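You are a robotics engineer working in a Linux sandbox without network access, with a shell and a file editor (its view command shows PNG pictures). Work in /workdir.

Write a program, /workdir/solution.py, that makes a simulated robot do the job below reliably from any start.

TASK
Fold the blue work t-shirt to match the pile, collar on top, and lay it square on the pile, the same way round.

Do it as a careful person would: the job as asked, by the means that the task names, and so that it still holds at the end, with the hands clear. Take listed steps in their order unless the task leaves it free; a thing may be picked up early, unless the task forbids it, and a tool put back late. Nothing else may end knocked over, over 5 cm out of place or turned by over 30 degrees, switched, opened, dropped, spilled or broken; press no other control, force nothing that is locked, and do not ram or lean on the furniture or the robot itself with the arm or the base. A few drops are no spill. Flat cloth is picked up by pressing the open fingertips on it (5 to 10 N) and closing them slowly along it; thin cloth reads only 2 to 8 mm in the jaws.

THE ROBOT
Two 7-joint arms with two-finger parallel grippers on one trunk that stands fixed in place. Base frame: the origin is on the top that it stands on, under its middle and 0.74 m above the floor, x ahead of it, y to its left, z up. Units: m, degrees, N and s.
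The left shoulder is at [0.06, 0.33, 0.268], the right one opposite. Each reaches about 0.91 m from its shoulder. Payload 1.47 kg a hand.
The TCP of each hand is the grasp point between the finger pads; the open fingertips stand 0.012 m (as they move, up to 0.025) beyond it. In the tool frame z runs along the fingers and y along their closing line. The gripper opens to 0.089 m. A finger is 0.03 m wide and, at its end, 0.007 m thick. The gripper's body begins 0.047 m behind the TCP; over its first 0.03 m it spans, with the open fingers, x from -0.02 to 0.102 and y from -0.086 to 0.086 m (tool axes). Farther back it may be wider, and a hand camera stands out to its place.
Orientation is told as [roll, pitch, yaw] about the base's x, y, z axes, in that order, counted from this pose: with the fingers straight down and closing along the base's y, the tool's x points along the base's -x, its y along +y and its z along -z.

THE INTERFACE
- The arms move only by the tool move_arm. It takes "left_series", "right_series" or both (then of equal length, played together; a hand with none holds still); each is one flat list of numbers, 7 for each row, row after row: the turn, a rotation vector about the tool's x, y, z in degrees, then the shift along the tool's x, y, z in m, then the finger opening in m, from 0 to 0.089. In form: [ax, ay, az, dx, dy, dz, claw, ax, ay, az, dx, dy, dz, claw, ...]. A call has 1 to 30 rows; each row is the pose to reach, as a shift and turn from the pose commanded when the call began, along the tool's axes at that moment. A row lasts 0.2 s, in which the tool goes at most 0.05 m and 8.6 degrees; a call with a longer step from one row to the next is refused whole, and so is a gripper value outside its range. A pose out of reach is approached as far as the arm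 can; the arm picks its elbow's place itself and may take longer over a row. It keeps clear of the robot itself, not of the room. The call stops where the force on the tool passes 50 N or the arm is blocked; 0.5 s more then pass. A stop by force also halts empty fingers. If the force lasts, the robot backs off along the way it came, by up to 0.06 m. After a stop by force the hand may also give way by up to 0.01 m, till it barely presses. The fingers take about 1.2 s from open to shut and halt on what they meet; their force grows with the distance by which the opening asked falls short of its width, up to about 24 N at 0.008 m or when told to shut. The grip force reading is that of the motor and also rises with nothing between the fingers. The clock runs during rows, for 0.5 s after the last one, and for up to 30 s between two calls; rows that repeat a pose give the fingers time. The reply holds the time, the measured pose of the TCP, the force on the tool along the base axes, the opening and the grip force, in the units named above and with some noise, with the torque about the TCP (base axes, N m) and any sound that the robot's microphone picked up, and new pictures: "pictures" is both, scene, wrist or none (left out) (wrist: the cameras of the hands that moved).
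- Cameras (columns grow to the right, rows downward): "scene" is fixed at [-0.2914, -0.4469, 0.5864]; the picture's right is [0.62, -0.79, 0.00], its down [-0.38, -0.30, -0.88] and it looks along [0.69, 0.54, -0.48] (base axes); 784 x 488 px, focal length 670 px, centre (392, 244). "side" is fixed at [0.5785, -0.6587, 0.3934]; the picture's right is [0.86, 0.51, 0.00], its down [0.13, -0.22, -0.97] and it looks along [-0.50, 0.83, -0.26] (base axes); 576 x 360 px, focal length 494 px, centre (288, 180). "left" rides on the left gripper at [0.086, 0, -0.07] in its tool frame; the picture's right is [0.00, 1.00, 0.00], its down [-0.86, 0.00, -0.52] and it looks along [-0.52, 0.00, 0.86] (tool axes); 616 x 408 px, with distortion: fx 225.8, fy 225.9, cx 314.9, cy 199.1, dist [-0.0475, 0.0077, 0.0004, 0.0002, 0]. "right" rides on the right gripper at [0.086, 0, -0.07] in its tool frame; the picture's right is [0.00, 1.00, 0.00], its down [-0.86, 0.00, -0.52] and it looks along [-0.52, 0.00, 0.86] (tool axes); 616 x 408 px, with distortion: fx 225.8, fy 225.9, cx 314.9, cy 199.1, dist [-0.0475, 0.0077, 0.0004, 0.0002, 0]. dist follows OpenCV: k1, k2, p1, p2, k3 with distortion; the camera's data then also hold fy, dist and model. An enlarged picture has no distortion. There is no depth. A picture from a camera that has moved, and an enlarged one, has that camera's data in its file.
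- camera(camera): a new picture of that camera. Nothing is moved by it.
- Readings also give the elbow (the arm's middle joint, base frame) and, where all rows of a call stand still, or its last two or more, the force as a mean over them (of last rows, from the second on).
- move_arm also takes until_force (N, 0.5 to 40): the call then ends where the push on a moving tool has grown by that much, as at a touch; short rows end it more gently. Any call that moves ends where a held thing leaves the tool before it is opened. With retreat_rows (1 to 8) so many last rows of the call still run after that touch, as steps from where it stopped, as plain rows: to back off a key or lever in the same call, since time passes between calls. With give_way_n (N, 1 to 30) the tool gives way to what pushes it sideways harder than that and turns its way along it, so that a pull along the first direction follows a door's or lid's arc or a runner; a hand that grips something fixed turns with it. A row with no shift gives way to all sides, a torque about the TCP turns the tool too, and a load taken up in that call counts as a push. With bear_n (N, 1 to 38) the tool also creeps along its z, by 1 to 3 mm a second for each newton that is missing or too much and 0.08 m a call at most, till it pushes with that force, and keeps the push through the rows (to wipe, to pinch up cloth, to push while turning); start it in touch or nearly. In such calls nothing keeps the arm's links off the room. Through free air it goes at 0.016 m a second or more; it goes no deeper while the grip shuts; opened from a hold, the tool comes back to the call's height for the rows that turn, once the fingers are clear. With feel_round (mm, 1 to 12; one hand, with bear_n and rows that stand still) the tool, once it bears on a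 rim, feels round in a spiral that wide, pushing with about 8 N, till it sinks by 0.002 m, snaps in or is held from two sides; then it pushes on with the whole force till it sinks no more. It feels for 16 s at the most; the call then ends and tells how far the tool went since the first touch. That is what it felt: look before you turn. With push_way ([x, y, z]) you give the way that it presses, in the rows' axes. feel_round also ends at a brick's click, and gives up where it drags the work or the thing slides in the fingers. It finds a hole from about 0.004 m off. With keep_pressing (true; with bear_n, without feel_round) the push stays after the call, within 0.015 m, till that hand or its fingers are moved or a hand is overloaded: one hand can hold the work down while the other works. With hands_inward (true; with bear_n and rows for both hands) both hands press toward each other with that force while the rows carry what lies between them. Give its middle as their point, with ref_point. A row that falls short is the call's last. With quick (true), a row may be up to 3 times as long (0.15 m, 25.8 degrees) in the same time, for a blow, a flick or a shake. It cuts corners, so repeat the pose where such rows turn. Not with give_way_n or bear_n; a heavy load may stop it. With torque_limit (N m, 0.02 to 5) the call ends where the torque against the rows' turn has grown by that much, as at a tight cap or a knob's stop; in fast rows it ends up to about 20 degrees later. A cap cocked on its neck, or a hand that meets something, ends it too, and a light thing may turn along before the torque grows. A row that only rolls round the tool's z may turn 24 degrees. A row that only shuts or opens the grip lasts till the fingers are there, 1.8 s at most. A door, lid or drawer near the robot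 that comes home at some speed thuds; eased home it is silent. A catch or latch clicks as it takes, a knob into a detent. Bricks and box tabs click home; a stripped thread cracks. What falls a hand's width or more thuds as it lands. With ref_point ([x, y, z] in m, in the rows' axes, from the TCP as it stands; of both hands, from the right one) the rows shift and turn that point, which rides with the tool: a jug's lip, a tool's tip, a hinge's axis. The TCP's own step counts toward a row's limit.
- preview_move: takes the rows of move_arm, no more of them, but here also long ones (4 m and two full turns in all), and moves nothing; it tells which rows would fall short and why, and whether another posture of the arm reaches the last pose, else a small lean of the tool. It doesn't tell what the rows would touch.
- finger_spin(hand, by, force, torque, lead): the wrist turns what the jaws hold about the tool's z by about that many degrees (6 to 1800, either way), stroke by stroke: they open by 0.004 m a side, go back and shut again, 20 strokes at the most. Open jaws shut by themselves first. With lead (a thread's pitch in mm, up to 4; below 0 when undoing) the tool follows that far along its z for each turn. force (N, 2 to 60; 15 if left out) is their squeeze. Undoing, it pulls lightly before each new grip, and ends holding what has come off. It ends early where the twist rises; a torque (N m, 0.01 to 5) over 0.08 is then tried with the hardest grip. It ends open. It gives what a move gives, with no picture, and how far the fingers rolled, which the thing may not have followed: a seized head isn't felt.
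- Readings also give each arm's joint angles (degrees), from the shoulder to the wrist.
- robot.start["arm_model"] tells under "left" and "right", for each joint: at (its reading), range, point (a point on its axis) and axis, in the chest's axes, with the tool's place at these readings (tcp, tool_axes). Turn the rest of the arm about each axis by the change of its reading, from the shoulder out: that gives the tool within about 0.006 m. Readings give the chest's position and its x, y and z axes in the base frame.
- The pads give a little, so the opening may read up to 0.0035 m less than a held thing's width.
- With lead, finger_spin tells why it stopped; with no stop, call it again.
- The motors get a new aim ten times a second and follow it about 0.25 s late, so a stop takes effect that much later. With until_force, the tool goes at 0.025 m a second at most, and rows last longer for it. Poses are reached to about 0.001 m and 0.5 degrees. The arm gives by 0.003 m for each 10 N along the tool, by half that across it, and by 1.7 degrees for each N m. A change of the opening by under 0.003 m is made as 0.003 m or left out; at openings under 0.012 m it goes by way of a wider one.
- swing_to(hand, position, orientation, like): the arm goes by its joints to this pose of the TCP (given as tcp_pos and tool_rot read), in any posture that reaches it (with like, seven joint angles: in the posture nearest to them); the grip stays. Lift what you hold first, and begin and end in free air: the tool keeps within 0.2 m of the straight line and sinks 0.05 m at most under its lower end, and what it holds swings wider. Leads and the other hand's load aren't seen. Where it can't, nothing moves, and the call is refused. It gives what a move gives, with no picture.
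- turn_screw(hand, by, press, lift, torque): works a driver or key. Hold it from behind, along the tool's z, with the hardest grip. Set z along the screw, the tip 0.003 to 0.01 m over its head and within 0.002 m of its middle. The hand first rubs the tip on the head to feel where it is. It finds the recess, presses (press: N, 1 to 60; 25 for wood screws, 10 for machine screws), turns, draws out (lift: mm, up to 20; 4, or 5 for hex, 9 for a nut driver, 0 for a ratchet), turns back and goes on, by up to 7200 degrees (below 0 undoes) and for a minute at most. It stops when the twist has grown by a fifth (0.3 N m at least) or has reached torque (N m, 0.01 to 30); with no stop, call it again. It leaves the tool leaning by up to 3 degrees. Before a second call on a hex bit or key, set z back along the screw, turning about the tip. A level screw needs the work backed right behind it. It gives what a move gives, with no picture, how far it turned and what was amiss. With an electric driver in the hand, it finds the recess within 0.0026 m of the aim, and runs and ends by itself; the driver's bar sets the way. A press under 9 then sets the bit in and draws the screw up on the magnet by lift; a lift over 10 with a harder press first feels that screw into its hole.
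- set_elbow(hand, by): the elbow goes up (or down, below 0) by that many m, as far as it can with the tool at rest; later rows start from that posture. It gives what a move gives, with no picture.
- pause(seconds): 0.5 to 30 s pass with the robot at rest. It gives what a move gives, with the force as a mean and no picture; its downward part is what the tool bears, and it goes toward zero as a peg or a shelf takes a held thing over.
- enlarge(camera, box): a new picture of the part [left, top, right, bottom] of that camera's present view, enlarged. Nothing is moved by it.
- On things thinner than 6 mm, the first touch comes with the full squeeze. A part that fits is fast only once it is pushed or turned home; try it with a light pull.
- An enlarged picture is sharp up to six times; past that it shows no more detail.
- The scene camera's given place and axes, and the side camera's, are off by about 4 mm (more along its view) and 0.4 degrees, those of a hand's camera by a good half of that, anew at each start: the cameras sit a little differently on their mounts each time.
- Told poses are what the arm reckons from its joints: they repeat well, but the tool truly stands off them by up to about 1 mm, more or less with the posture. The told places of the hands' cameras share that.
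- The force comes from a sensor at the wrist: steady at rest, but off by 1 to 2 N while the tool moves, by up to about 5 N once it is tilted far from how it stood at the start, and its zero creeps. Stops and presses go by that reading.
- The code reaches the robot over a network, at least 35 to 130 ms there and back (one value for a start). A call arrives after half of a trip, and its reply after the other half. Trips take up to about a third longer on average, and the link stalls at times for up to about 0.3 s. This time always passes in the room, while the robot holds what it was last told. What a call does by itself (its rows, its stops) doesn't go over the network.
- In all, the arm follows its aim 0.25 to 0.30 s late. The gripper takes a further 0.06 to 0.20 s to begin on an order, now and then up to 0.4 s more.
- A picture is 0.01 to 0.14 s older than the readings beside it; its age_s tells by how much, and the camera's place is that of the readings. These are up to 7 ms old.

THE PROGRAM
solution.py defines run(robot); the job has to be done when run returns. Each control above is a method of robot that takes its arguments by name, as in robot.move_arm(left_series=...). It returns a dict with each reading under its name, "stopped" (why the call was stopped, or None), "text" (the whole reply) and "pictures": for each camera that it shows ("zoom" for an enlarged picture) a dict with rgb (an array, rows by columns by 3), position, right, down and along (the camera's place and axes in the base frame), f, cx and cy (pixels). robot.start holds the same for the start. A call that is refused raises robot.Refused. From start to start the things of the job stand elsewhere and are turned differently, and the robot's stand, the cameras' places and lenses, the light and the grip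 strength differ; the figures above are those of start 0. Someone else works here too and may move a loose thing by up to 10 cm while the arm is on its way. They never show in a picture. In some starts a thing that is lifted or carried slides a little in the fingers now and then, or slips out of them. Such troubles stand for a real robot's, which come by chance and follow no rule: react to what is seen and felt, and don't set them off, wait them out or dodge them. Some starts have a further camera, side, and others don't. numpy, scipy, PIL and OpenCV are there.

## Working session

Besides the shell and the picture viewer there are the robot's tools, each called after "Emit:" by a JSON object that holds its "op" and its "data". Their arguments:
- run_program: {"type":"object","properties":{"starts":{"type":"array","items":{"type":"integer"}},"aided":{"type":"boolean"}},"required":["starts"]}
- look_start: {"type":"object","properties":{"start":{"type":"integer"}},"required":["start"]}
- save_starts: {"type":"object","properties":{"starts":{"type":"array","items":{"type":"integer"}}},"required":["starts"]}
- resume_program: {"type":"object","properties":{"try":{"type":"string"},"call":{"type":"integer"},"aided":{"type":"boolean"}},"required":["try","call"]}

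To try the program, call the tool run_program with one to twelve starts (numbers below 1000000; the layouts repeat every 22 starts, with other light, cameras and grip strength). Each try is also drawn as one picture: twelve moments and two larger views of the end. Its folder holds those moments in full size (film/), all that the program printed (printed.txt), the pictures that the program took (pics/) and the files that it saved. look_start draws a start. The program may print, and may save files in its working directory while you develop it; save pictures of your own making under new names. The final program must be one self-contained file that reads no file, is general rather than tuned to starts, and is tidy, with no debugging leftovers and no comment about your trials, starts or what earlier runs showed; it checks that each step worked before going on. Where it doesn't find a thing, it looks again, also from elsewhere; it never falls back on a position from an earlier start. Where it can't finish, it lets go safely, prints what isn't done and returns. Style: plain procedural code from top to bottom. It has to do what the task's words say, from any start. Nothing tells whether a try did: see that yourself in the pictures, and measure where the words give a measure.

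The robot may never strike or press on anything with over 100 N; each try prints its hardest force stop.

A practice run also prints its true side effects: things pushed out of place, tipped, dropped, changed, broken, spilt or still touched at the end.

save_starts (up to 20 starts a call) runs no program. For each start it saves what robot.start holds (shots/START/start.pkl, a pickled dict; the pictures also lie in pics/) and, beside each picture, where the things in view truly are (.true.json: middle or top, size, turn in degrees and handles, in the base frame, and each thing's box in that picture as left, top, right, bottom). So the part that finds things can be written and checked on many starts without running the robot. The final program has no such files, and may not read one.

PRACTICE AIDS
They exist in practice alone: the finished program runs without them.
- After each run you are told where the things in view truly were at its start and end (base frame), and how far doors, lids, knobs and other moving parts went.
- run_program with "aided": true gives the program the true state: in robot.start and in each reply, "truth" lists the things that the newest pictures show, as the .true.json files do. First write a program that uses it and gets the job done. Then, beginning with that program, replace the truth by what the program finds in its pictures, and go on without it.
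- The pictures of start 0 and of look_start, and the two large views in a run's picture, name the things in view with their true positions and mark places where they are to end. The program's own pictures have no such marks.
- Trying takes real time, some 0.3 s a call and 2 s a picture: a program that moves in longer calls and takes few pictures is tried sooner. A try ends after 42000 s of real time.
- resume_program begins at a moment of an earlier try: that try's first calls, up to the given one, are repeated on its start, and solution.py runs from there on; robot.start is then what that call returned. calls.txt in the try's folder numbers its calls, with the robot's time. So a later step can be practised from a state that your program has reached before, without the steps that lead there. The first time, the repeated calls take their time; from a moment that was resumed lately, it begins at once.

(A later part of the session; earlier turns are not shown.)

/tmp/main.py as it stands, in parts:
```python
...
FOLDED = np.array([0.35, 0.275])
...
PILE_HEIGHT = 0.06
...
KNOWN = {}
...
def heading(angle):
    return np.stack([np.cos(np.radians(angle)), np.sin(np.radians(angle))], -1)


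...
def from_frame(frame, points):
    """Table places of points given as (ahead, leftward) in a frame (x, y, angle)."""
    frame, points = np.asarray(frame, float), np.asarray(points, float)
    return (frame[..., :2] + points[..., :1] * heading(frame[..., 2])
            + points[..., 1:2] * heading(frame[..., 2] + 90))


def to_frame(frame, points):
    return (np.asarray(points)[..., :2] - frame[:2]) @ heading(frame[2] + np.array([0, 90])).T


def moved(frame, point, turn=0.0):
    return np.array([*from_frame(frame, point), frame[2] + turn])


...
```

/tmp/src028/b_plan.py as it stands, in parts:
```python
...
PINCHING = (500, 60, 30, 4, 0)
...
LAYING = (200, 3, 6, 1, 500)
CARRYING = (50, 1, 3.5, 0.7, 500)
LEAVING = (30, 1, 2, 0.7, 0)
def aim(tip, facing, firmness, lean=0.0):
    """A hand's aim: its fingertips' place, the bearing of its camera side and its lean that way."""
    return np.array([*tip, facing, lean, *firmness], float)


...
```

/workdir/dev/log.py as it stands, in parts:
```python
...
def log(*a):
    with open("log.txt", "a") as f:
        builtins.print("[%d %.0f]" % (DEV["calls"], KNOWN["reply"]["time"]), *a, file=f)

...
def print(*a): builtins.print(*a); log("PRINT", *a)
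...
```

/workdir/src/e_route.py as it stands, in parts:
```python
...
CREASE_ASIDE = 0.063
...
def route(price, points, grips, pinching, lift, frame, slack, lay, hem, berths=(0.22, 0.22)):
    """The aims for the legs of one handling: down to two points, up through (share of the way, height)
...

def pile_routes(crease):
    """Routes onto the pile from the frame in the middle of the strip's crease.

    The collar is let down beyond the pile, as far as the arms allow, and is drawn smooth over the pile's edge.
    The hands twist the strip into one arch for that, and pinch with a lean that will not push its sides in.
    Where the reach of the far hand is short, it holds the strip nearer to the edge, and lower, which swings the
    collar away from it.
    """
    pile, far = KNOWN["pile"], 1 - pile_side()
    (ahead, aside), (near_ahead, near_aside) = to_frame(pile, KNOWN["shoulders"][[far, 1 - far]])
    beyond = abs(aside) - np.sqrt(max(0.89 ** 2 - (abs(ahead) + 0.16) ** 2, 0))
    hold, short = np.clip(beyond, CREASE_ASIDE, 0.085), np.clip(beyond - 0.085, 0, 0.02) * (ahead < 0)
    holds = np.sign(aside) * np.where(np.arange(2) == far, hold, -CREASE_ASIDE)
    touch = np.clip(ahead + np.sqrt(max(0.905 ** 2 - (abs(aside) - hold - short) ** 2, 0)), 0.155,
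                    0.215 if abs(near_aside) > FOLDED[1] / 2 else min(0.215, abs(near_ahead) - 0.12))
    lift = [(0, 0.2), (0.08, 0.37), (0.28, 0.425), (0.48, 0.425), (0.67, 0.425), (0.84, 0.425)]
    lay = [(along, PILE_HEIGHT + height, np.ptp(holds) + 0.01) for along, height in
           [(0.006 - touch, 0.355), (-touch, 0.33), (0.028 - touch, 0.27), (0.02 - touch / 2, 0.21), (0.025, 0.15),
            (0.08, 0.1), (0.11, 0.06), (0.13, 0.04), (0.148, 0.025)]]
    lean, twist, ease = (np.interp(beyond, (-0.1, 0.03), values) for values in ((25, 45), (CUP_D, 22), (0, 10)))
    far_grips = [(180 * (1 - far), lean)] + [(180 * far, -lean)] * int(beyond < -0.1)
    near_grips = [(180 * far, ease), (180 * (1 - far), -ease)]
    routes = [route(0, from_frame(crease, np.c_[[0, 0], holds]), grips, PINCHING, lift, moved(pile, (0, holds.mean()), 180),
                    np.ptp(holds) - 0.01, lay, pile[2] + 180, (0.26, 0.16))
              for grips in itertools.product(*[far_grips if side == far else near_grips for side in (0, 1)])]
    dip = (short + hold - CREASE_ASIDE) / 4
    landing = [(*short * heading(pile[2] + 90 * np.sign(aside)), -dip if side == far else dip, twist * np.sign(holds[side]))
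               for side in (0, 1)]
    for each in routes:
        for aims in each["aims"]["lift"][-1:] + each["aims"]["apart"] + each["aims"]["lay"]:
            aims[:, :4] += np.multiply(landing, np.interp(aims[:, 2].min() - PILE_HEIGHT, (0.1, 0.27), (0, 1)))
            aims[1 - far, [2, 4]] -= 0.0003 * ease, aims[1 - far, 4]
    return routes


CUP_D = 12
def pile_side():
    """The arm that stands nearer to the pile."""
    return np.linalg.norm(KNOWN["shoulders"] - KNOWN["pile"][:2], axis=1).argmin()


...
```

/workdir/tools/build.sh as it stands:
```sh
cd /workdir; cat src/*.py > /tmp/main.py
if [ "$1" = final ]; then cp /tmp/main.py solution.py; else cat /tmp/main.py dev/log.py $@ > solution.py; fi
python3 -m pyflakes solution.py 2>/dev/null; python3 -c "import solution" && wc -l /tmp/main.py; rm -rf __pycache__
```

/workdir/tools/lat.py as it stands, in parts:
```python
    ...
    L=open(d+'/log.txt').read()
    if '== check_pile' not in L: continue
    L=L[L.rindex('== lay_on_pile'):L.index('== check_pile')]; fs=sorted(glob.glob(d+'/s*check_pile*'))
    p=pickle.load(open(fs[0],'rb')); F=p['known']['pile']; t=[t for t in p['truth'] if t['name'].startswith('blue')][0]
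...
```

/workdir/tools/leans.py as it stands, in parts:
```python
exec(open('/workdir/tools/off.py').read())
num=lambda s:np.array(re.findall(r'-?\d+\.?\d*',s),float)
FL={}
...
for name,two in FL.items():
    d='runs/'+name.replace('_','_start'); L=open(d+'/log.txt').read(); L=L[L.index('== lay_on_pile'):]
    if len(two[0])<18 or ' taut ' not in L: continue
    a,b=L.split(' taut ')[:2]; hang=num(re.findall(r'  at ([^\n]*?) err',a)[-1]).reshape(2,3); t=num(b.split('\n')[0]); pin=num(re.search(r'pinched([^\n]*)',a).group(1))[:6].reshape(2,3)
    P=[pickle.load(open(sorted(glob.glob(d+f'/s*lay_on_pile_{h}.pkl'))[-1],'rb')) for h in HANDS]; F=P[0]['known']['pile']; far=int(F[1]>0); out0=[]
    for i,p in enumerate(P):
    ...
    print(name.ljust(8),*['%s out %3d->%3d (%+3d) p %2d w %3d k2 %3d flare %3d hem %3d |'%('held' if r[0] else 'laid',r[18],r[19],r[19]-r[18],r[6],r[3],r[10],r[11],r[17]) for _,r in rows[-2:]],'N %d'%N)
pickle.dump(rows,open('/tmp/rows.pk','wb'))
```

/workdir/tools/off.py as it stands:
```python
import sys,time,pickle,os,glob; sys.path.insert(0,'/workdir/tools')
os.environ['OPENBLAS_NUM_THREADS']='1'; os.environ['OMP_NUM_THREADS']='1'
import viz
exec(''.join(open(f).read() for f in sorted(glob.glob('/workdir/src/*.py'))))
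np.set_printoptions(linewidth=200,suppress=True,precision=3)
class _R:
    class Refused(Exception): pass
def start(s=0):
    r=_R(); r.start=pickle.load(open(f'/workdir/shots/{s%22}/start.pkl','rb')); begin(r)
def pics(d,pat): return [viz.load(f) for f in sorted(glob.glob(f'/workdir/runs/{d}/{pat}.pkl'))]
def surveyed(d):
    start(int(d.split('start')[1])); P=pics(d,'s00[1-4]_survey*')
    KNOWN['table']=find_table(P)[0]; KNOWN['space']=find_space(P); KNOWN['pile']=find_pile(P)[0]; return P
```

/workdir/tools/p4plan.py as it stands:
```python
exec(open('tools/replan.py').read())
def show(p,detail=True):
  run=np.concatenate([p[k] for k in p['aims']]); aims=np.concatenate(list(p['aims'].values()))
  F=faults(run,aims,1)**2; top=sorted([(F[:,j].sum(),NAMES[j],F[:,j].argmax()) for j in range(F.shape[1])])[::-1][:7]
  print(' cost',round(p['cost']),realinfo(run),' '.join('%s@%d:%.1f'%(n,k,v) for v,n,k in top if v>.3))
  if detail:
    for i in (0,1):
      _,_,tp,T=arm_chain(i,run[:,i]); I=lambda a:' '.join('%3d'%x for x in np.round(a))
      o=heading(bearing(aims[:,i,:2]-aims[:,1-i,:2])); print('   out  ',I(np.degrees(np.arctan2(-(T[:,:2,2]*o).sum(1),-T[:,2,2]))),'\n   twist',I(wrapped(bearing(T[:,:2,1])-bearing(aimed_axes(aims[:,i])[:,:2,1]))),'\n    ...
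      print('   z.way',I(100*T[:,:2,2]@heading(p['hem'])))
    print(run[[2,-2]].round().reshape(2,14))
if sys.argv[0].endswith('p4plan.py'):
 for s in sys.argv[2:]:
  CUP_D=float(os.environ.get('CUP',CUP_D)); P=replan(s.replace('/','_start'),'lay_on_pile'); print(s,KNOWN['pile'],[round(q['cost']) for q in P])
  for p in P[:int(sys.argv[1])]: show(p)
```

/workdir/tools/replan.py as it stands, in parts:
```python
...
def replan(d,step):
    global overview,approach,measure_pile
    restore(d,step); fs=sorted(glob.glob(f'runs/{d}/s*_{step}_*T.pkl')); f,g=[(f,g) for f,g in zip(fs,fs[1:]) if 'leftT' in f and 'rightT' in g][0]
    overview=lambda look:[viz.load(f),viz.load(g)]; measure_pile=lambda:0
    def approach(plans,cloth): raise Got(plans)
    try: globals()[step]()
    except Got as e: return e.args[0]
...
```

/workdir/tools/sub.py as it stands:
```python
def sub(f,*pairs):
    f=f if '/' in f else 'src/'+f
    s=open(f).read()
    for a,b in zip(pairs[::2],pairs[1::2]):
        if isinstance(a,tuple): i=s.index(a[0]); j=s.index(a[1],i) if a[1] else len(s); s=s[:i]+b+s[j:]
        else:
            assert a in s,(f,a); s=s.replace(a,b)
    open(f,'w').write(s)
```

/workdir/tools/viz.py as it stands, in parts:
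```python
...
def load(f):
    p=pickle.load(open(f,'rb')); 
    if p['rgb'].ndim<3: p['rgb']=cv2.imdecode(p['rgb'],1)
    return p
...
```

```bash
cd /workdir && python3 tools/leans.py > /dev/null; cat > tools/mids.py <<'E'
exec(open('/workdir/tools/off.py').read())
num=lambda s:np.array(re.findall(r'-?\d+\.?\d*',s),float)
rows=pickle.load(open('/tmp/rows.pk','rb')); X=[]; names=[]
for (name,n),(_,f) in zip(rows[::2],rows[1::2]):
    if name<'025': continue
    d='runs/'+name.replace('_','_start'); L=open(d+'/log.txt').read()
    if '== check_pile' not in L: continue
    L=L[L.rindex('== lay_on_pile'):L.index('== check_pile')]; p=pickle.load(open(sorted(glob.glob(d+'/s*check_pile*'))[0],'rb')); F=p['known']['pile']; t=[t for t in p['truth'] if t['name'].startswith('blue')][0]
    a,b=L.split(' taut '); hang=num(re.findall(r'  at ([^\n]*?) err',a)[-1]).reshape(2,3); end=num(re.findall(r'  at ([^\n]*?) err',b)[-2]).reshape(2,3)
    o=np.argsort(-to_frame(F,hang)[:,1]); hang,end=hang[o],end[o]; C=1000*to_frame(F,np.array(t['corners'])); C=C[np.argsort(C[:,0])]
    X.append([C[2:,1].mean(),np.ptp(C[2:,1]),C[:2,1].mean(),np.ptp(C[:2,1]),1000*(hang[0,2]-hang[1,2]),n[19]-n[18],f[19]-f[18],2*n[0]-1,1000*to_frame(F,end)[:,1].mean(),1000*to_frame(F,hang)[:,1].mean(),n[6]+f[6],n[3]+f[3],1000*to_frame(F,t['neck'])[0],C[:2,0].mean()]); names.append(name)
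    print(name.ljust(8),'ABCDDBACDBABBDDbbCBBDB'[int(name[4:])%22],np.int32(np.round(X[-1])))
X=np.array(X); N='mid width cmid cwidth dz dn df held yend yhang psum wsum'.split(); print(N)
for y,cs in (0,[4,5,6,7,9]),(0,[4,5,7,9]),(0,[7,9]),(0,[7,5,9]),(1,[5,6,10,11]),(1,[5,10]),(2,[7,8]):
    A=np.c_[X[:,cs],np.ones(len(X))]; c=np.linalg.lstsq(A,X[:,y],rcond=None)[0]; r=X[:,y]-A@c; s=np.sqrt((r**2).sum()/(len(X)-len(c)))
    print(N[y],'sd %.1f -> %.1f'%(X[:,y].std(),s),*['%s %.2f±%.2f'%z for z in zip([N[k] for k in cs]+['1'],c,s*np.sqrt(np.diag(np.linalg.inv(A.T@A))))])
E
python3 tools/mids.py
```

```text
025_33   B [ -13  307   -5  260  -13  -17   14    1    2    7  144  254  162 -173]
025_35   D [  28  286   -1  264   -3  -13   18    1   -2    0  155  256  164 -173]
025_38   b [  -2  223   -3  257   -6    8   38    1    2    4  145  263  164 -175]
025_43   B [   3  287   -1  258  -11  -16   18   -1    1    4  145  267  176 -179]
025_44   A [  -3  282   12  258   -8    0   13   -1    3    4  144  261  172 -172]
025_61   C [   3  294   -5  263   -6   -7   46   -1   -6   -2  153  259  147 -174]
027_40   B [   9  242   -6  258   -6    5   38    1   -3   -3  100  257  165 -169]
027_47   D [  16  243   -1  268    1  -15   22    1   -5   -1   98  262  164 -164]
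027_49   B [  -7  256   10  247   -5  -14   65    1  -16  -21  132  258  128 -172]
027_54   A [  -4  253   -3  248   -5   -1   35    1   -1    1   84  257  168 -169]
027_59   b [  27  181   -3  246   -9   -8   20    1   -1    2   89  256  178 -167]
027_68   C [ -31  241   -2  230   -9   -6   31   -1   -7    1   89  235  144 -181]
028_66   A [ -11  255    7  259   -9   13   10   -1  -11  -12  114  265  150 -171]
028_71   B [ -13  263    3  243   -5  -12   41   -1  -27  -25  134  241  163 -177]
028_83   C [ -19  256   -7  245   -4   -4   33   -1  -25  -17  129  249  163 -171]
028_90   C [  -8  221  -12  249   -8   -2   30   -1   -6    0   91  249  166 -162]
029_103  b [ -10  283   12  236   -8   -6   21    1    4    8  105  255  166 -171]
029_105  C [ -17  255   -8  274    3   -6   38    1  -13  -20  128  267  155 -161]
029_51   C [ -13  265   -5  261    1  -17   41    1  -12  -10  130  254  176 -157]
029_88   A [ -29  275    6  253   -6    7   12    1   -8   -9  127  259  157 -170]
029_93   B [ -12  279   -8  262   12  -15   40    1   -9  -26  125  254  164 -166]
031_34   B [   3  294   -4  263  -14    1   14    1    5    6  127  268  159 -176]
031_36   D [  24  303   -3  266   -1   -8   22    1    1    2  134  269  168 -168]
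031_41   B [  -5  244   -6  266   -6  -11   35   -1    4    8  125  270  156 -172]
031_42   D [  16  278    5  272    0   -1   24   -1    2    2  136  269  167 -165]
031_74   D [  27  290    4  260   -1   -3   29    1    1    3  138  266  171 -164]
031_76   A [ -13  310    4  263  -11   18   10   -1    4    3  124  274  164 -173]
032_115  B [ -11  290   -8  269   12  -18   43   -1   -6  -26  132  264  161 -172]
032_134  C [ -10  267   -9  257   -6   -2   33   -1    2    6  110  255  177 -167]
032_62   B [   3  253    2  269   -6   -7   31   -1    3    5  107  258  161 -168]
032_89   B [  -3  255   -1  256   -5    2   23   -1    6    7  105  260  154 -167]
032_91   D [  17  294    3  273   -3   -9   24    1    2    2  117  257  170 -163]
032_94   A [ -13  289   -1  246    1   12   10   -1   -5   -6  130  251  163 -166]
['mid', 'width', 'cmid', 'cwidth', 'dz', 'dn', 'df', 'held', 'yend', 'yhang', 'psum', 'wsum']
mid sd 15.2 -> 13.3 dz 0.96±0.53 dn -0.28±0.30 df -0.03±0.23 held 3.89±2.38 yhang 0.93±0.31 1 4.22±6.99
mid sd 15.2 -> 13.0 dz 0.95±0.52 dn -0.27±0.27 held 3.89±2.34 yhang 0.95±0.28 1 3.52±3.98
mid sd 15.2 -> 13.8 held 5.00±2.40 yhang 0.57±0.23 1 -0.63±2.50
mid sd 15.2 -> 13.6 held 4.26±2.42 dn -0.37±0.27 yhang 0.64±0.23 1 -2.09±2.69
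width sd 27.5 -> 22.3 dn -0.28±0.49 df -0.68±0.35 psum 0.81±0.22 wsum 0.23±0.53 1 126.13±131.63
width sd 27.5 -> 23.2 dn 0.20±0.45 psum 0.87±0.21 1 161.01±26.36
cmid sd 5.9 -> 6.2 held 0.16±1.08 yend 0.08±0.14 1 -0.72±1.18
```

```bash
cd /workdir && cat > /tmp/e.py <<'E'
exec(open('/workdir/tools/sub.py').read())
sub('e_route.py',('def pile_routes','def pile_side'),'''def pile_routes(crease):
    """Routes onto the pile from the frame in the middle of the strip's crease.

    The collar is let down beyond the pile, as far as the arms allow, and is drawn smooth over the pile's edge.
    The hands twist the strip into one arch for that, and pinch with leans that will not push its sides in.
    Where the reach of the far hand is short, it holds the strip nearer to the edge, and lower, which swings the
    collar away from it. Where it has reach to spare, its lean does so, and it holds the strip higher.
    """
    pile, far = KNOWN["pile"], 1 - pile_side()
    (ahead, aside), (near_ahead, near_aside) = to_frame(pile, KNOWN["shoulders"][[far, 1 - far]])
    beyond = abs(aside) - np.sqrt(max(0.89 ** 2 - (abs(ahead) + 0.16) ** 2, 0))
    hold, short = np.clip(beyond, CREASE_ASIDE, 0.085), np.clip(beyond - 0.085, 0, 0.02) * (ahead < 0)
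    holds = np.sign(aside) * np.where(np.arange(2) == far, hold, -CREASE_ASIDE)
    touch = np.clip(ahead + np.sqrt(max(0.905 ** 2 - (abs(aside) - hold - short) ** 2, 0)), 0.155, 0.215)
    if abs(near_aside) < FOLDED[1] / 2:
        touch = min(touch, abs(near_ahead) - 0.12)
    lift = [(0, 0.2), (0.08, 0.37), (0.28, 0.425), (0.48, 0.425), (0.67, 0.425), (0.84, 0.425)]
    lay = [(along, PILE_HEIGHT + height, np.ptp(holds) + 0.01) for along, height in
           [(0.006 - touch, 0.355), (-touch, 0.33), (0.028 - touch, 0.27), (0.02 - touch / 2, 0.21), (0.025, 0.15),
            (0.08, 0.1), (0.11, 0.06), (0.132, 0.04), (0.15, 0.025)]]
    spare = np.interp(beyond, (-0.12, -0.04), (1, 0))
    far_lean, near_lean = np.interp(beyond, (-0.1, 0.03), (25, 45)), 10 * (1 - spare)
    far_grips = [(180 * (1 - far), far_lean)] + [(180 * far, -far_lean)] * int(spare)
    near_grips = [(180 * far, near_lean), (180 * (1 - far), -near_lean)]
    routes = [route(0, from_frame(crease, np.c_[[0, 0], holds]), grips, PINCHING, lift, moved(pile, (0, holds.mean()), 180),
                    np.ptp(holds) - 0.01, lay, pile[2] + 180, (0.26, 0.16))
              for grips in itertools.product(*[far_grips if side == far else near_grips for side in (0, 1)])]
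    shift = (short + 0.008 * spare) * heading(pile[2] + 90 * np.sign(aside))
    dip = (short + hold - CREASE_ASIDE) / 4 - 0.004 * spare
    landing = [(*shift, -dip if side == far else dip, (22 - 8 * spare) * np.sign(holds[side])) for side in (0, 1)]
    for each in routes:
        for aims in each["aims"]["lift"][-1:] + each["aims"]["apart"] + each["aims"]["lay"]:
            share = np.interp(aims[:, 2].min() - PILE_HEIGHT, (0.1, 0.27), (0, 1))
            aims[1 - far] = aim(aims[1 - far, :3] - (0, 0, 0.0003 * near_lean), aims[1 - far, 3], UPRIGHT)
            aims[:, :4] += np.multiply(landing, share)
    return routes


''')
sub('b_plan.py','CARRYING =','UPRIGHT = (200, 3, 6, 3.5, 500)\nCARRYING =')
sub('tools/p4plan.py',"CUP_D=float(os.environ.get('CUP',CUP_D)); P=replan(","P=replan(")
E
python3 /tmp/e.py; cat > /tmp/a.py <<'E'
exec(open('/workdir/tools/off.py').read())
seen={}
for d in sorted(glob.glob('runs/0[23]*')):
    fs=sorted(glob.glob(d+'/s*open_hem*'))
    if fs: seen[int(d.split('start')[1])%22]=d,pickle.load(open(fs[0],'rb'))['known']['pile']
start(0)
for k,(d,pile) in sorted(seen.items()):
    KNOWN['pile']=pile; far=1-pile_side(); (a,s),n=to_frame(pile,KNOWN['shoulders'][[far,1-far]]); r=pile_routes(np.array([.3,0,0]))[0]
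    print(k,'ABCDDBACDBABBDDbbCBBDB'[k],d[5:],'beyond %.3f'%(abs(s)-np.sqrt(.89**2-(abs(a)+.16)**2)),n,'touch',to_frame(pile,r['aims']['lay'][0][far]),'dz %.3f'%(r['aims']['lay'][0][1-far,2]-r['aims']['lay'][0][far,2]))
E
python3 /tmp/a.py; (python3 tools/p4plan.py 1 032/89 032/134 032/91 > /tmp/o1 2>&1 &  python3 tools/p4plan.py 1 032/62 031/76 029/105 > /tmp/o2 2>&1; wait); cat /tmp/o1 /tmp/o2 | grep -vE 'z.way|^ ?\[|roll'
```

```text
0 A 029_start88 beyond 0.087 [ 0.141 -0.254] touch [ 0.215 -0.09 ] dz -0.001
1 B 032_start89 beyond 0.056 [ 0.369 -0.399] touch [ 0.215 -0.068] dz -0.012
2 C 032_start134 beyond 0.063 [-0.142 -0.263] touch [ 0.211 -0.068] dz -0.012
3 D 032_start91 beyond -0.187 [0.311 0.058] touch [ 0.191 -0.076] dz -0.015
4 D 030_start26 beyond -0.167 [0.305 0.083] touch [ 0.185 -0.076] dz -0.015
5 B 032_start115 beyond 0.117 [ 0.201 -0.46 ] touch [ 0.169 -0.11 ] dz 0.009
6 A 032_start94 beyond 0.089 [ 0.161 -0.232] touch [ 0.215 -0.09 ] dz -0.001
7 C 029_start51 beyond 0.089 [-0.175 -0.246] touch [ 0.196 -0.094] dz 0.001
8 D 031_start74 beyond -0.184 [0.3   0.032] touch [ 0.18  -0.076] dz -0.015
9 B 030_start53 beyond 0.011 [ 0.418 -0.401] touch [ 0.215 -0.068] dz -0.011
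10 A 031_start76 beyond 0.043 [ 0.084 -0.24 ] touch [ 0.215 -0.068] dz -0.012
11 B 025_start33 beyond 0.023 [ 0.369 -0.372] touch [ 0.215 -0.068] dz -0.012
12 B 031_start34 beyond 0.057 [ 0.326 -0.393] touch [ 0.215 -0.068] dz -0.012
13 D 028_start57 beyond -0.161 [0.299 0.098] touch [ 0.179 -0.076] dz -0.015
14 D 031_start36 beyond -0.189 [0.306 0.107] touch [ 0.186 -0.076] dz -0.015
15 b 029_start103 beyond 0.002 [ 0.306 -0.388] touch [ 0.215 -0.068] dz -0.011
16 b 029_start82 beyond -0.009 [ 0.356 -0.317] touch [ 0.215 -0.068] dz -0.011
17 C 029_start105 beyond 0.098 [-0.208 -0.226] touch [ 0.191 -0.103] dz 0.006
18 B 032_start62 beyond 0.067 [ 0.339 -0.406] touch [ 0.214 -0.072] dz -0.010
19 B 031_start41 beyond 0.061 [ 0.269 -0.428] touch [ 0.197 -0.068] dz -0.012
20 D 031_start42 beyond -0.209 [0.304 0.045] touch [ 0.184 -0.076] dz -0.015
21 B 025_start43 beyond 0.034 [ 0.34  -0.351] touch [ 0.215 -0.068] dz -0.012
032/89 [   0.595   -0.426 -142.893] [27, 34, 35, 35]
 cost 27 dq 6 hard 0.0 0.073 0.053 body 0.027 arms 0.017 Rlean@10:4.5 Rtwist@9:1.8 Rlevel@11:1.7 Rtwist@10:1.6 Rlean@13:1.4 Llean@9:1.2 Lreg@5:0.5
   out    50  49  50  55  52  53  53  56  65  79  75  73  67  62  59  58  56  55  55  60 
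   twist   0   0   0   1   1   1   0  -1  -6   1   0  -1   0   0   0  -1   0   0   0  -1 
   err     1   0   0   1   1   1   2   1   1   2   0   0   0   1   0   0   0   0   0   2
   out     6   6   4  -5  10   8  -8 -13 -12 -13 -15 -13 -12 -18  -4  -1   0   0  -1  -3 
   twist   0   0   0   1   2   0   0  -1   0  -9  -9  -9  -8   0   0   0   0   0   0   0 
   err     4   0   0   3   2   1   2   0   1   2   1   1   0   1   0   0   0   0   0   1
032/134 [ 0.226  0.579 -5.457] [66, 74, 76, 79]
 cost 66 dq 4 hard 0.0 0.036 0.289 body 0.019 arms 0.017 Rlevel@18:11.2 Rtwist@16:11.0 Rtwist@18:5.1 Llean@18:3.9 Llean@15:3.8 Rtip@9:2.8 Llevel@18:2.6
   out     9  11  14  11   2   2   4   4   1   0  -2  -2   0   5  13  17  17  16  16  17 
   twist   0   0   0   0   0   0   0   0   2  -1   0   0   0   0   1   0  -2  -2  -1  -8 
   err     1   0   0   0   0   0   0   0   0   7   1   0   0   0   0   0   1   1   2   8
   out    49  46  44  48  51  55  58  64  74  81  80  76  67  61  62  71  62  49  49  49 
   twist  -1   0   0   0   1   0  -1  -2  -6   3   2   1   0   0   7  15  18  15  18  20 
   err     1   0   0   1   1   0   0   0   1  10   2   1   0   0   1   2   2   2   4  18
032/91 [   0.365   -0.247 -175.352] [20, 24, 29, 32]
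 cost 20 dq 2 hard 0.0 0.048 0.056 body 0.058 arms 0.013 Llean@2:4.9 Rlean@2:3.5 Rlevel@12:1.1 Llean@2:0.7 Rlean@2:0.5 Lreg@12:0.3
   out     8   2  -1   8  14  14  14  19  24  30  28  27  24  24  26  26  26  25  25  28 
   twist   0   0   0   1   0   1   0  -1  -1   0   0   0   0   0   0   0   0   0   0   0 
   err     4   0   0   2   0   1   0   0   0   0   0   0   0   0   0   0   0   0   0   1
   out    13  15  17  22  15  13   6   0   3   0  -1  -1  -1   0   0   0   0   0  -2  -3 
   twist   0   0   0  -1  -1   1   1   1   2   0   0   0   0   0   0   0   0   0   1   0 
   err     1   0   0   1   1   1   0   1   1   0   0   0   0   0   0   0   0   0   0   1
032/62 [   0.576   -0.444 -142.338] [48, 54, 61, 64]
 cost 48 dq 5 hard 0.0 0.079 0.217 body 0.120 arms 0.016 Rtwist@10:5.2 Llean@9:4.9 Rtwist@10:4.7 Lreg@9:3.7 Rlean@10:2.6 Rlevel@11:2.3 Ltip@9:1.6
   out    46  47  48  51  52  63  73  81  87 116 110 105  89  77  70  66  65  64  64  68 
   twist   0   0   0   1   2   0  -2  -2  -8  -2  -2  -3  -1   0   1   0   0   0   0   1 
   err     1   0   0   1   1   1   1   1   1   7   0   1   0   0   0   0   0   0   0   2
   out     9   8   3  -7 -10 -17 -12   2   2  -5  -8  -6  -5  -3  -2  -1   0   0  -1  -3 
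   twist   0   0   0   0   1   0  -1  -1   0 -16 -16 -16 -12  -3   0   0   0   0   0   0 
   err     4   0   0   2   2   1   2   1   1   5   1   1   0   0   0   0   0   0   0   1
031/76 [   0.146   -0.57  -179.505] [85, 89, 91, 92]
 cost 85 dq 15 hard 0.0 0.035 0.163 body 0.023 arms 0.011 Rlean@12:12.8 Rlevel@12:6.2 Rlean@12:6.2 Ltwist@12:4.4 Rtwist@10:3.5 Llevel@10:2.4 Ltip@12:2.2
   out    16  46  46  46  40  42  67  68  68  59  56  52  44  38  39  42  44  44  44  48 
   twist   2   1   0   1   0   0   7 -11 -18  -8  -8  -8 -12  -4  -1   0   0   0   0  -1 
   err     8   1   0   3   2   1   6   3   3   4   2   5   6   1   0   0   0   0   0   2
   out   -12   5  -7  -8   3  14  -1 -13   3  18  17  20  22  19  12   7   3   0  -2   2 
   twist -15   0   0  -2   0   1  -3  -2  -4  -9 -11  -8   1   0   1   1   0   0   0  -1 
   err     6   1   0   3   3   2   2   1   3   3   1   3   3   1   0   0   0   0   0   4
029/105 [0.25  0.571 4.35 ] [30, 33, 39, 42]
 cost 30 dq 1 hard 0.0 0.036 0.292 body 0.026 arms 0.023 Llean@18:5.8 Rlevel@18:4.2 Llevel@15:1.7 Llean@15:1.6 Rlean@9:1.0 Rtwist@18:1.0 Rlean@18:0.6
   out     8  10  12   9   0   0   2   1  -1   0  -2  -2  -1   2   8  15  19  21  21  20 
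   twist   0   0   0   0   0   0   0   0   2  -1   0   0   0   0   0   0  -1  -1  -1  -6 
   err     1   0   0   0   0   0   0   0   0   3   0   0   0   0   0   0   0   0   0   7
   out    42  43  39  39  39  43  47  53  63  82  76  73  59  46  36  31  27  28  30  33 
   twist  -1   0   0   0   1   0   0  -2  -7  -2   0  -1   1   0   0   1   2   3   5   4 
   err     1   0   0   1   0   0   0   0   1   5   0   0   0   0   0   0   0   1   1  12
```

```bash
cd /workdir && cat > /tmp/e.py <<'E'
exec(open('/workdir/tools/sub.py').read())
sub('b_plan.py','UPRIGHT = (200, 3, 6, 3.5, 500)','ARCHING = (200, 3, 5, 2.2, 500)')
sub('e_route.py',('            aims[1 - far] = aim(','    return routes'),'''            aims[:, :4] += np.multiply(landing, share)
            aims[1 - far, [2, 4]] -= 0.0003 * near_lean, aims[1 - far, 4]
            aims[:, 5:] = ARCHING
''')
E
python3 /tmp/e.py; cat > tools/p4each.py <<'E'
exec(open('tools/p4plan.py').read())
_pr=pile_routes
for s in sys.argv[2:]:
  for k in map(int,sys.argv[1]):
    pile_routes=lambda c:[_pr(c)[k]]
    P=replan(s.replace('/','_start'),'lay_on_pile'); print(s,k,end=''); show(P[0])
E
(python3 tools/p4each.py 01 032/89 031/34 > /tmp/o1 2>&1 &  python3 tools/p4each.py 01 032/62 031/41 > /tmp/o2 2>&1; wait); cat /tmp/o1 /tmp/o2 | grep -vE 'z.way|^ ?\[|roll|err'
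```

```text
032/89 0 cost 24 dq 6 hard 0.0 0.075 0.053 body 0.027 arms 0.017 Llean@9:2.7 Rlean@10:2.2 Rlevel@11:2.0 Rtwist@10:1.1 Rtwist@9:1.0 Llean@9:0.9 Rlean@13:0.7
   out    50  49  50  54  50  47  46  48  56  77  70  67  56  47  44  44  44  44  45  47 
   twist   0   0   0   1   1   1   0   0  -5   2   1   0   1   0   0   0   0   0   0   0 
   out     6   6   4   0  12   4 -10 -10 -12 -14 -16 -14 -13 -20  -7  -3  -2  -2  -2  -4 
   twist   0   0   0   2   3   1   0  -1   0  -9  -9  -9  -7   0   0   0   0   0   0   0 
032/89 1 cost 184 dq 10 hard 0.0 0.084 0.213 body 0.098 arms 0.015 Rlean@10:60.2 Rlean@14:23.7 Rtwist@6:19.6 Rlevel@15:17.9 Rlean@12:10.0 Llean@9:5.9 Rtwist@7:4.9
   out    26  43  45  42  41  58  66  74  79  85  83  76  64  53  51  53  52  51  50  54 
   twist   0   0   0   0   1  -1  -5  -9 -14  -6  -6  -7  -5  -7  -6  -2  -1  -1   0  -1 
   out    16  12   6   1  -6 -45 -91 -124 -128 -130 -130 -126 -114 -96 -69 -40 -32 -28 -28 -34 
   twist   0   0   0   0  -2 -17  28  36  30   1   1  -1   0  12  18   7   8   8   8  10 
031/34 0 cost 29 dq 4 hard 0.0 0.095 0.222 body 0.058 arms 0.017 Rtwist@10:3.9 Rtwist@10:3.7 Llean@9:3.3 Rlevel@11:2.7 Llean@9:1.2 Rlean@10:0.9 Llevel@7:0.8
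   out    47  47  47  45  38  34  33  36  51  80  73  69  58  48  45  45  45  45  45  49 
   twist   0   0   0  -2  -1   0  -1   0  -6   3   1   0   1   0   0   0   0   0   0   0 
   out     8  10   9  11  11  18  23  21  11  -2  -5  -3  -2  -3  -2  -2  -1  -1  -1  -3 
   twist   0   0   0   0   0   1  -2  -4  -2 -17 -17 -16 -12  -2   0   0   0   0   0   0 
031/34 1 cost 17 dq 4 hard 0.0 0.056 0.221 body 0.059 arms 0.018 Llean@9:3.3 Llean@9:1.1 Ltip@9:0.5 Llevel@8:0.5 Ltwist@8:0.5 Rreg@10:0.4 Llean@9:0.3
   out    45  45  43  38  31  27  26  34  48  81  73  69  58  48  44  44  45  45  46  51 
   twist   1   0   0   0  -1  -1  -1  -2  -7   3   1   0   1   0   0   0   0   0   0   1 
   out     7  10  12  10   6  12  20  20  12   3   1   3   4   3   0   0   0   0  -1  -2 
   twist   0   0   0   0   0   0   0   0   1  -1   0   0  -1   0   0   0   0   0   0   0 
032/62 0 cost 37 dq 1 hard 0.0 0.084 0.218 body 0.117 arms 0.017 Llean@9:5.1 Rtwist@10:3.5 Rtwist@10:3.2 Ltip@9:2.4 Rlevel@11:2.4 Llean@9:1.6 Rlean@10:1.3
   out    46  46  48  50  48  52  55  64  75  84  78  73  64  58  55  54  52  51  51  57 
   twist   0   0   0   1   2   0  -1  -2  -7  -1  -1  -2  -2  -2  -1  -2  -1  -1   0  -1 
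   out     8   8   3  -7 -11 -17 -14   1   1  -6  -8  -7  -6  -5  -4  -3  -2  -2  -3  -5 
   twist   0   0   0   1   2   0  -1  -1   0 -16 -16 -15 -12  -3   0   0   0   0   0   0 
032/62 1 cost 123 dq 3 hard 0.0 0.083 0.218 body 0.057 arms 0.015 Rtwist@4:16.0 Rtwist@11:11.0 Rtip@5:9.6 Llean@9:7.5 Rlean@18:6.7 Rreg@12:6.2 Redge6@5:5.8
   out    -5  35  41  23  18  38  56  69  80  85  84  81  72  64  59  57  54  52  51  56 
   twist   3   0   0   0   1   1  -2  -4  -7  -6  -5  -4  -2  -2  -1  -2  -1  -1   0  -1 
   out    28  24  18  59  89  58  37   8 -12 -27 -30 -28 -22 -21 -20 -20 -21 -23 -25 -27 
   twist  -4   0   0  12  37  19   4   2   0 -25 -25 -27 -25  -8   0   1   1   2   2   2 
031/41 0 cost 45 dq 4 hard 0.0 0.129 0.152 body 0.071 arms 0.016 Rtwist@10:6.3 Llean@9:4.9 Rlevel@11:4.4 Rtwist@10:4.1 Ltip@9:2.5 Rlean@10:2.2 Llean@9:1.7
   out    46  47  48  54  56  59  59  66  78  82  77  74  64  58  55  53  50  49  48  54 
   twist  -1   0   0   1   2   0  -1  -2  -8  -6  -4  -4  -3  -3  -2  -2  -1  -1   0  -1 
   out    15   9   7   3   7 -10 -15  -9  -4  -4  -7  -5  -4  -3  -1   0   0  -1  -1  -4 
   twist   0   0   0   1   2   0  -2  -1  -1 -20 -20 -19 -15  -4   0   0   0   0   0   0 
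031/41 1 cost 188 dq 8 hard 0.0 0.137 0.221 body 0.116 arms -0.001 Rlean@9:73.0 Rlean@14:21.5 Rtwist@6:13.7 Rlean@11:7.4 Rlevel@15:5.6 Ltip@9:5.3 Rreg@11:5.1
   out    46  45  44  44  39  37  36  41  52  78  72  68  54  39  27  31  46  46  45  50 
   twist  -1   0   0   0   1   0  -1  -3 -12 -10 -13 -13  -9  -4   3  -4  -1  -1   0  -1 
   out     2   6   6  -4  -7 -45 -98 -125 -137 -136 -135 -131 -123 -109 -97 -69 -25 -20 -19 -22 
   twist   0   0   0   1   0  -6  25  20  16  -5  -5  -6  -7   4  20  20   0   1   1   1 
```

```bash
cd /workdir && cat tools/tops.py | head -30; python3 tools/tops.py '030*,032*' .003 'sides|pile' 6; cat tools/fake4.py | head -30
```

```text
# one row per run: blended top views at each look
exec(open('/workdir/tools/off.py').read())
rows=[]; res=float(sys.argv[2]) if len(sys.argv)>2 else .003; pat=sys.argv[3] if len(sys.argv)>3 else ''
for d in sorted(sum([glob.glob('runs/'+p) for p in sys.argv[1].split(',')],[])):
    fs=[f for f in sorted(glob.glob(d+'/s*T.pkl')) if 'survey' not in f and re.search(pat,f)]; ims=[]
    for f,g in zip(fs,fs[1:]):
        if 'leftT' in f and 'rightT' in g:
            P=[viz.load(f),viz.load(g)]; KNOWN.update(P[0]['known'])
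            c=find_shirt(P,.006); c=np.array([.3,0]) if c is None else (GRID[c].min(0)+GRID[c].max(0))/2
            U=np.stack(np.meshgrid(np.arange(.38,-.38,-res),np.arange(.45,-.45,-res),indexing='ij'),-1)+c
            im=np.dstack([blend(P,[seen_at(p,p['rgb'][...,k]*1.,U,.006) for p in P],U) for k in range(3)])
            im=np.uint8(np.clip(255*(im/255)**.8,0,255)).copy()
            for t in P[0]['truth'] or P[1]['truth'] or []:
                if t['name'].startswith('blue'):
                    for k,Q in enumerate(t['own_corners']+[t['neck']]):
                        q=np.int32((c+[.38,.45]-Q[:2])/res)[::-1]; cv2.circle(im,q,2,(255,0,0),-1); cv2.putText(im,'0123N'[k],q+[3,0],0,.4,(255,0,0),1)
            ims.append(viz.label(im,d.split('start')[1]+' '+os.path.basename(f)[1:-10]))
    rows.append(ims)
n=int(sys.argv[4]) if len(sys.argv)>4 else 0
if n: viz.tile(sum(rows,[]),n,'view/b.jpg')
else:
    n=max(map(len,rows)); viz.tile(sum([r+[np.zeros((1,1,3),np.uint8)]*(n-len(r)) for r in rows],[]),n,'view/b.jpg')
# runs the last step of solution.py on the kinematic stand-in: fake4.py 030/69
import sys; d='/workdir/runs/'+sys.argv[1].replace('/','_start'); sys.argv=['x','3']
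src=open('/workdir/tools/fake.py').read().replace('/tmp/fake','/tmp/fake'+d[-3:])
exec(src[:src.rindex("S.run(R())")])
import glob,re
def experiment(robot):
    n=re.search(r'\[(\d+) \d+\] == lay_on_pile',open(d+'/log.txt').read()).group(1)
    S.begin(robot); k,sp,_=pickle.load(open(d+f'/known_{n}.pk','rb')); S.KNOWN.update(k,space=np.float64(sp))
    fs=sorted(glob.glob(d+'/s*_lay_on_pile_*T.pkl')); P=[viz.load(f) for f in [(f,g) for f,g in zip(fs,fs[1:]) if 'leftT' in f and 'rightT' in g][0]]
    S.measure_pile=lambda:0; S.overview=lambda look:P; S.hand_pictures=lambda *a:P
    S.lay_on_pile()
S.experiment=experiment; S.run(R()); print(open('log.txt').read())
```

View /workdir/view/b.jpg

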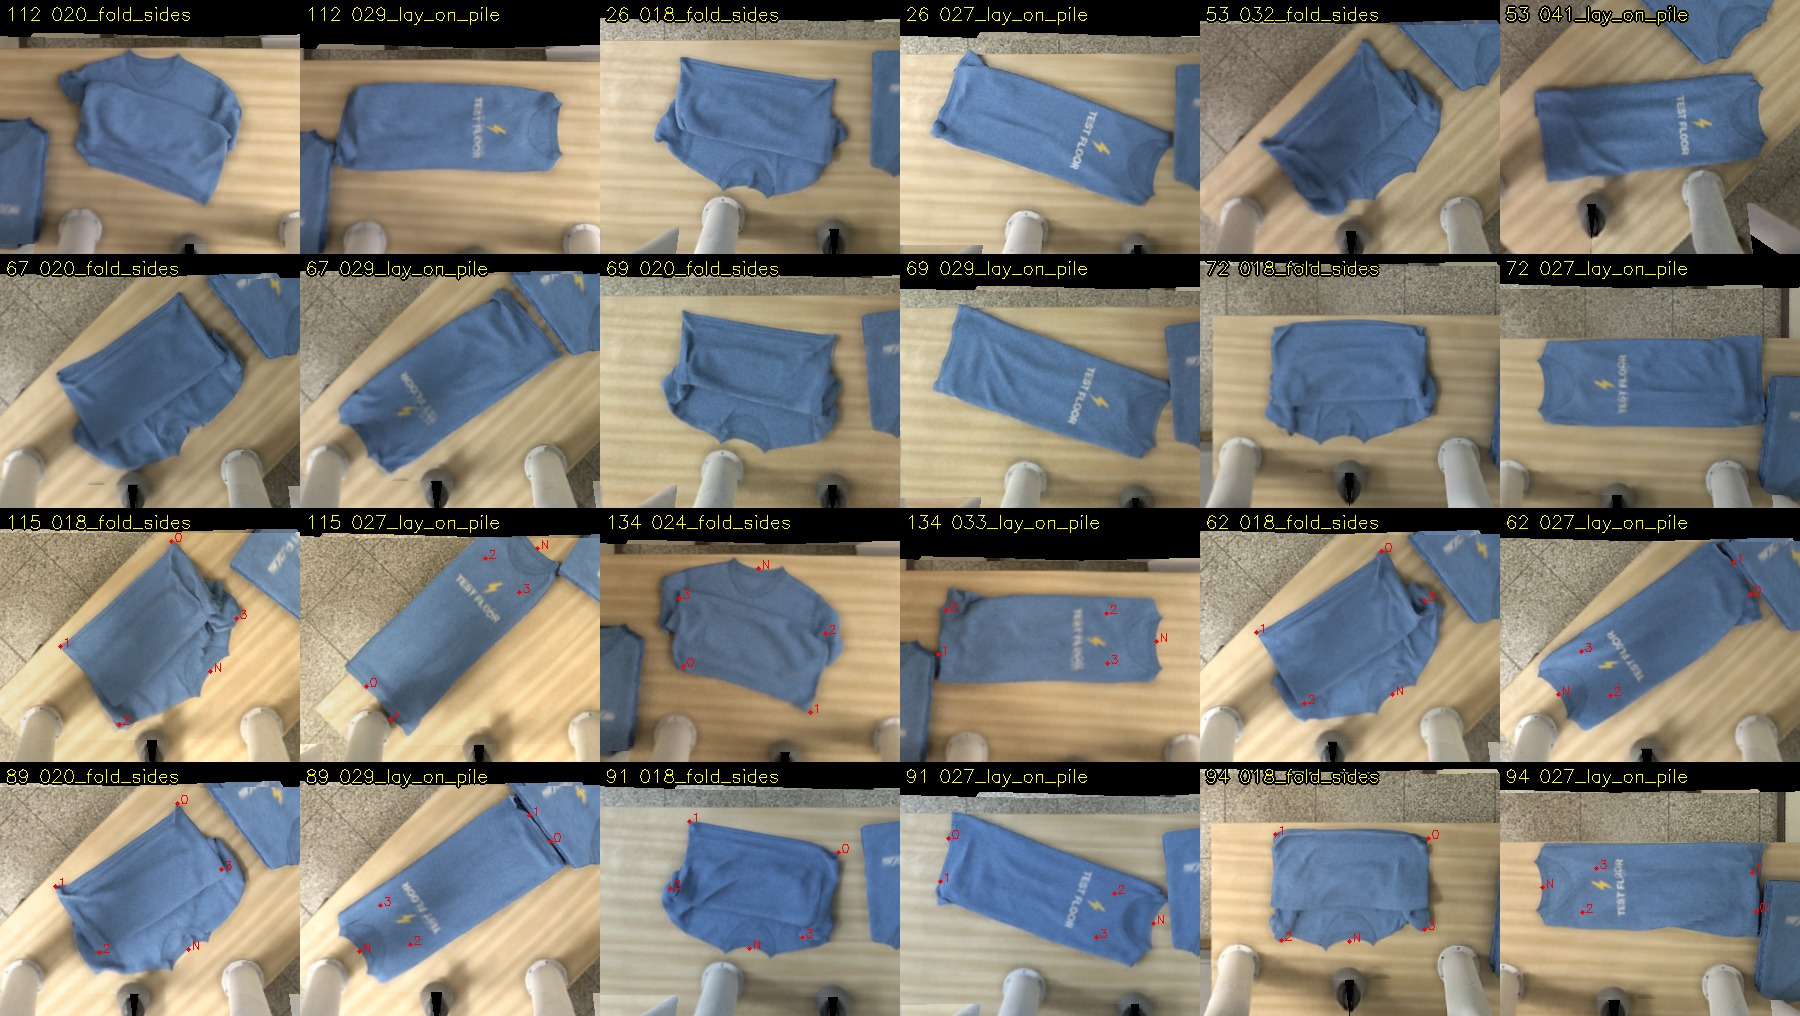

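```bash
cd /workdir && bash tools/build.sh && (python3 tools/fake4.py 030/69 > /tmp/o1 2>&1 & python3 tools/fake4.py 032/94 > /tmp/o2 2>&1; wait); tail -n 9 /tmp/o1 /tmp/o2 | cut -c1-170
```

```text
1124 /tmp/main.py
==> /tmp/o1 <==
[8 0]  at [0.312 0.281 0.206] [0.425 0.244 0.199] err [0. 0.] dq [0. 0.] w [7. 7.] F [0. 0.]
[9 0]  at [ 0.175 -0.209  0.425] [ 0.184 -0.318  0.411] err [0. 0.] dq [2. 2.] w [7. 7.] F [0. 0.]
[10 0]  taut 0.117 -> 0.137 lean [29.  7.] w [7. 7.] dF [0. 0.]
[13 0]  at [ 0.283 -0.194  0.279] [ 0.294 -0.321  0.268] err [0. 0.] dq [1. 0.] w [7. 7.] F [0. 0.]
[16 0]  at [ 0.508 -0.18   0.091] [ 0.518 -0.308  0.085] err [0. 0.] dq [1. 1.] w [7. 7.] F [0. 0.]
[18 0]  at [ 0.51  -0.181  0.19 ] [ 0.521 -0.308  0.184] err [0. 0.] dq [1. 1.] w [35. 35.] F [0. 0.]
[18 0]    -> lay_on_pile None
[18 0] END wall 48


==> /tmp/o2 <==
[8 0]  at [ 0.435 -0.129  0.214] [ 0.302 -0.126  0.2  ] err [0. 0.] dq [1. 2.] w [7. 7.] F [0. 0.]
[11 0]  at [-0.008 -0.486  0.418] [-0.021 -0.61   0.42 ] err [0. 0.] dq [2. 3.] w [7. 7.] F [0. 0.]
[12 0]  taut 0.139 -> 0.159 lean [55. 12.] w [7. 7.] dF [0. 0.]
[15 0]  at [ 0.114 -0.489  0.276] [ 0.099 -0.634  0.274] err [0. 0.] dq [1. 1.] w [7. 7.] F [0. 0.]
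[18 0]  at [ 0.35  -0.517  0.094] [ 0.334 -0.661  0.085] err [0. 0.] dq [1. 5.] w [7. 7.] F [0. 0.]
[20 0]  at [ 0.353 -0.52   0.193] [ 0.337 -0.662  0.187] err [0. 0.] dq [1. 5.] w [35. 35.] F [0. 0.]
[20 0]    -> lay_on_pile None
[20 0] END wall 48
```

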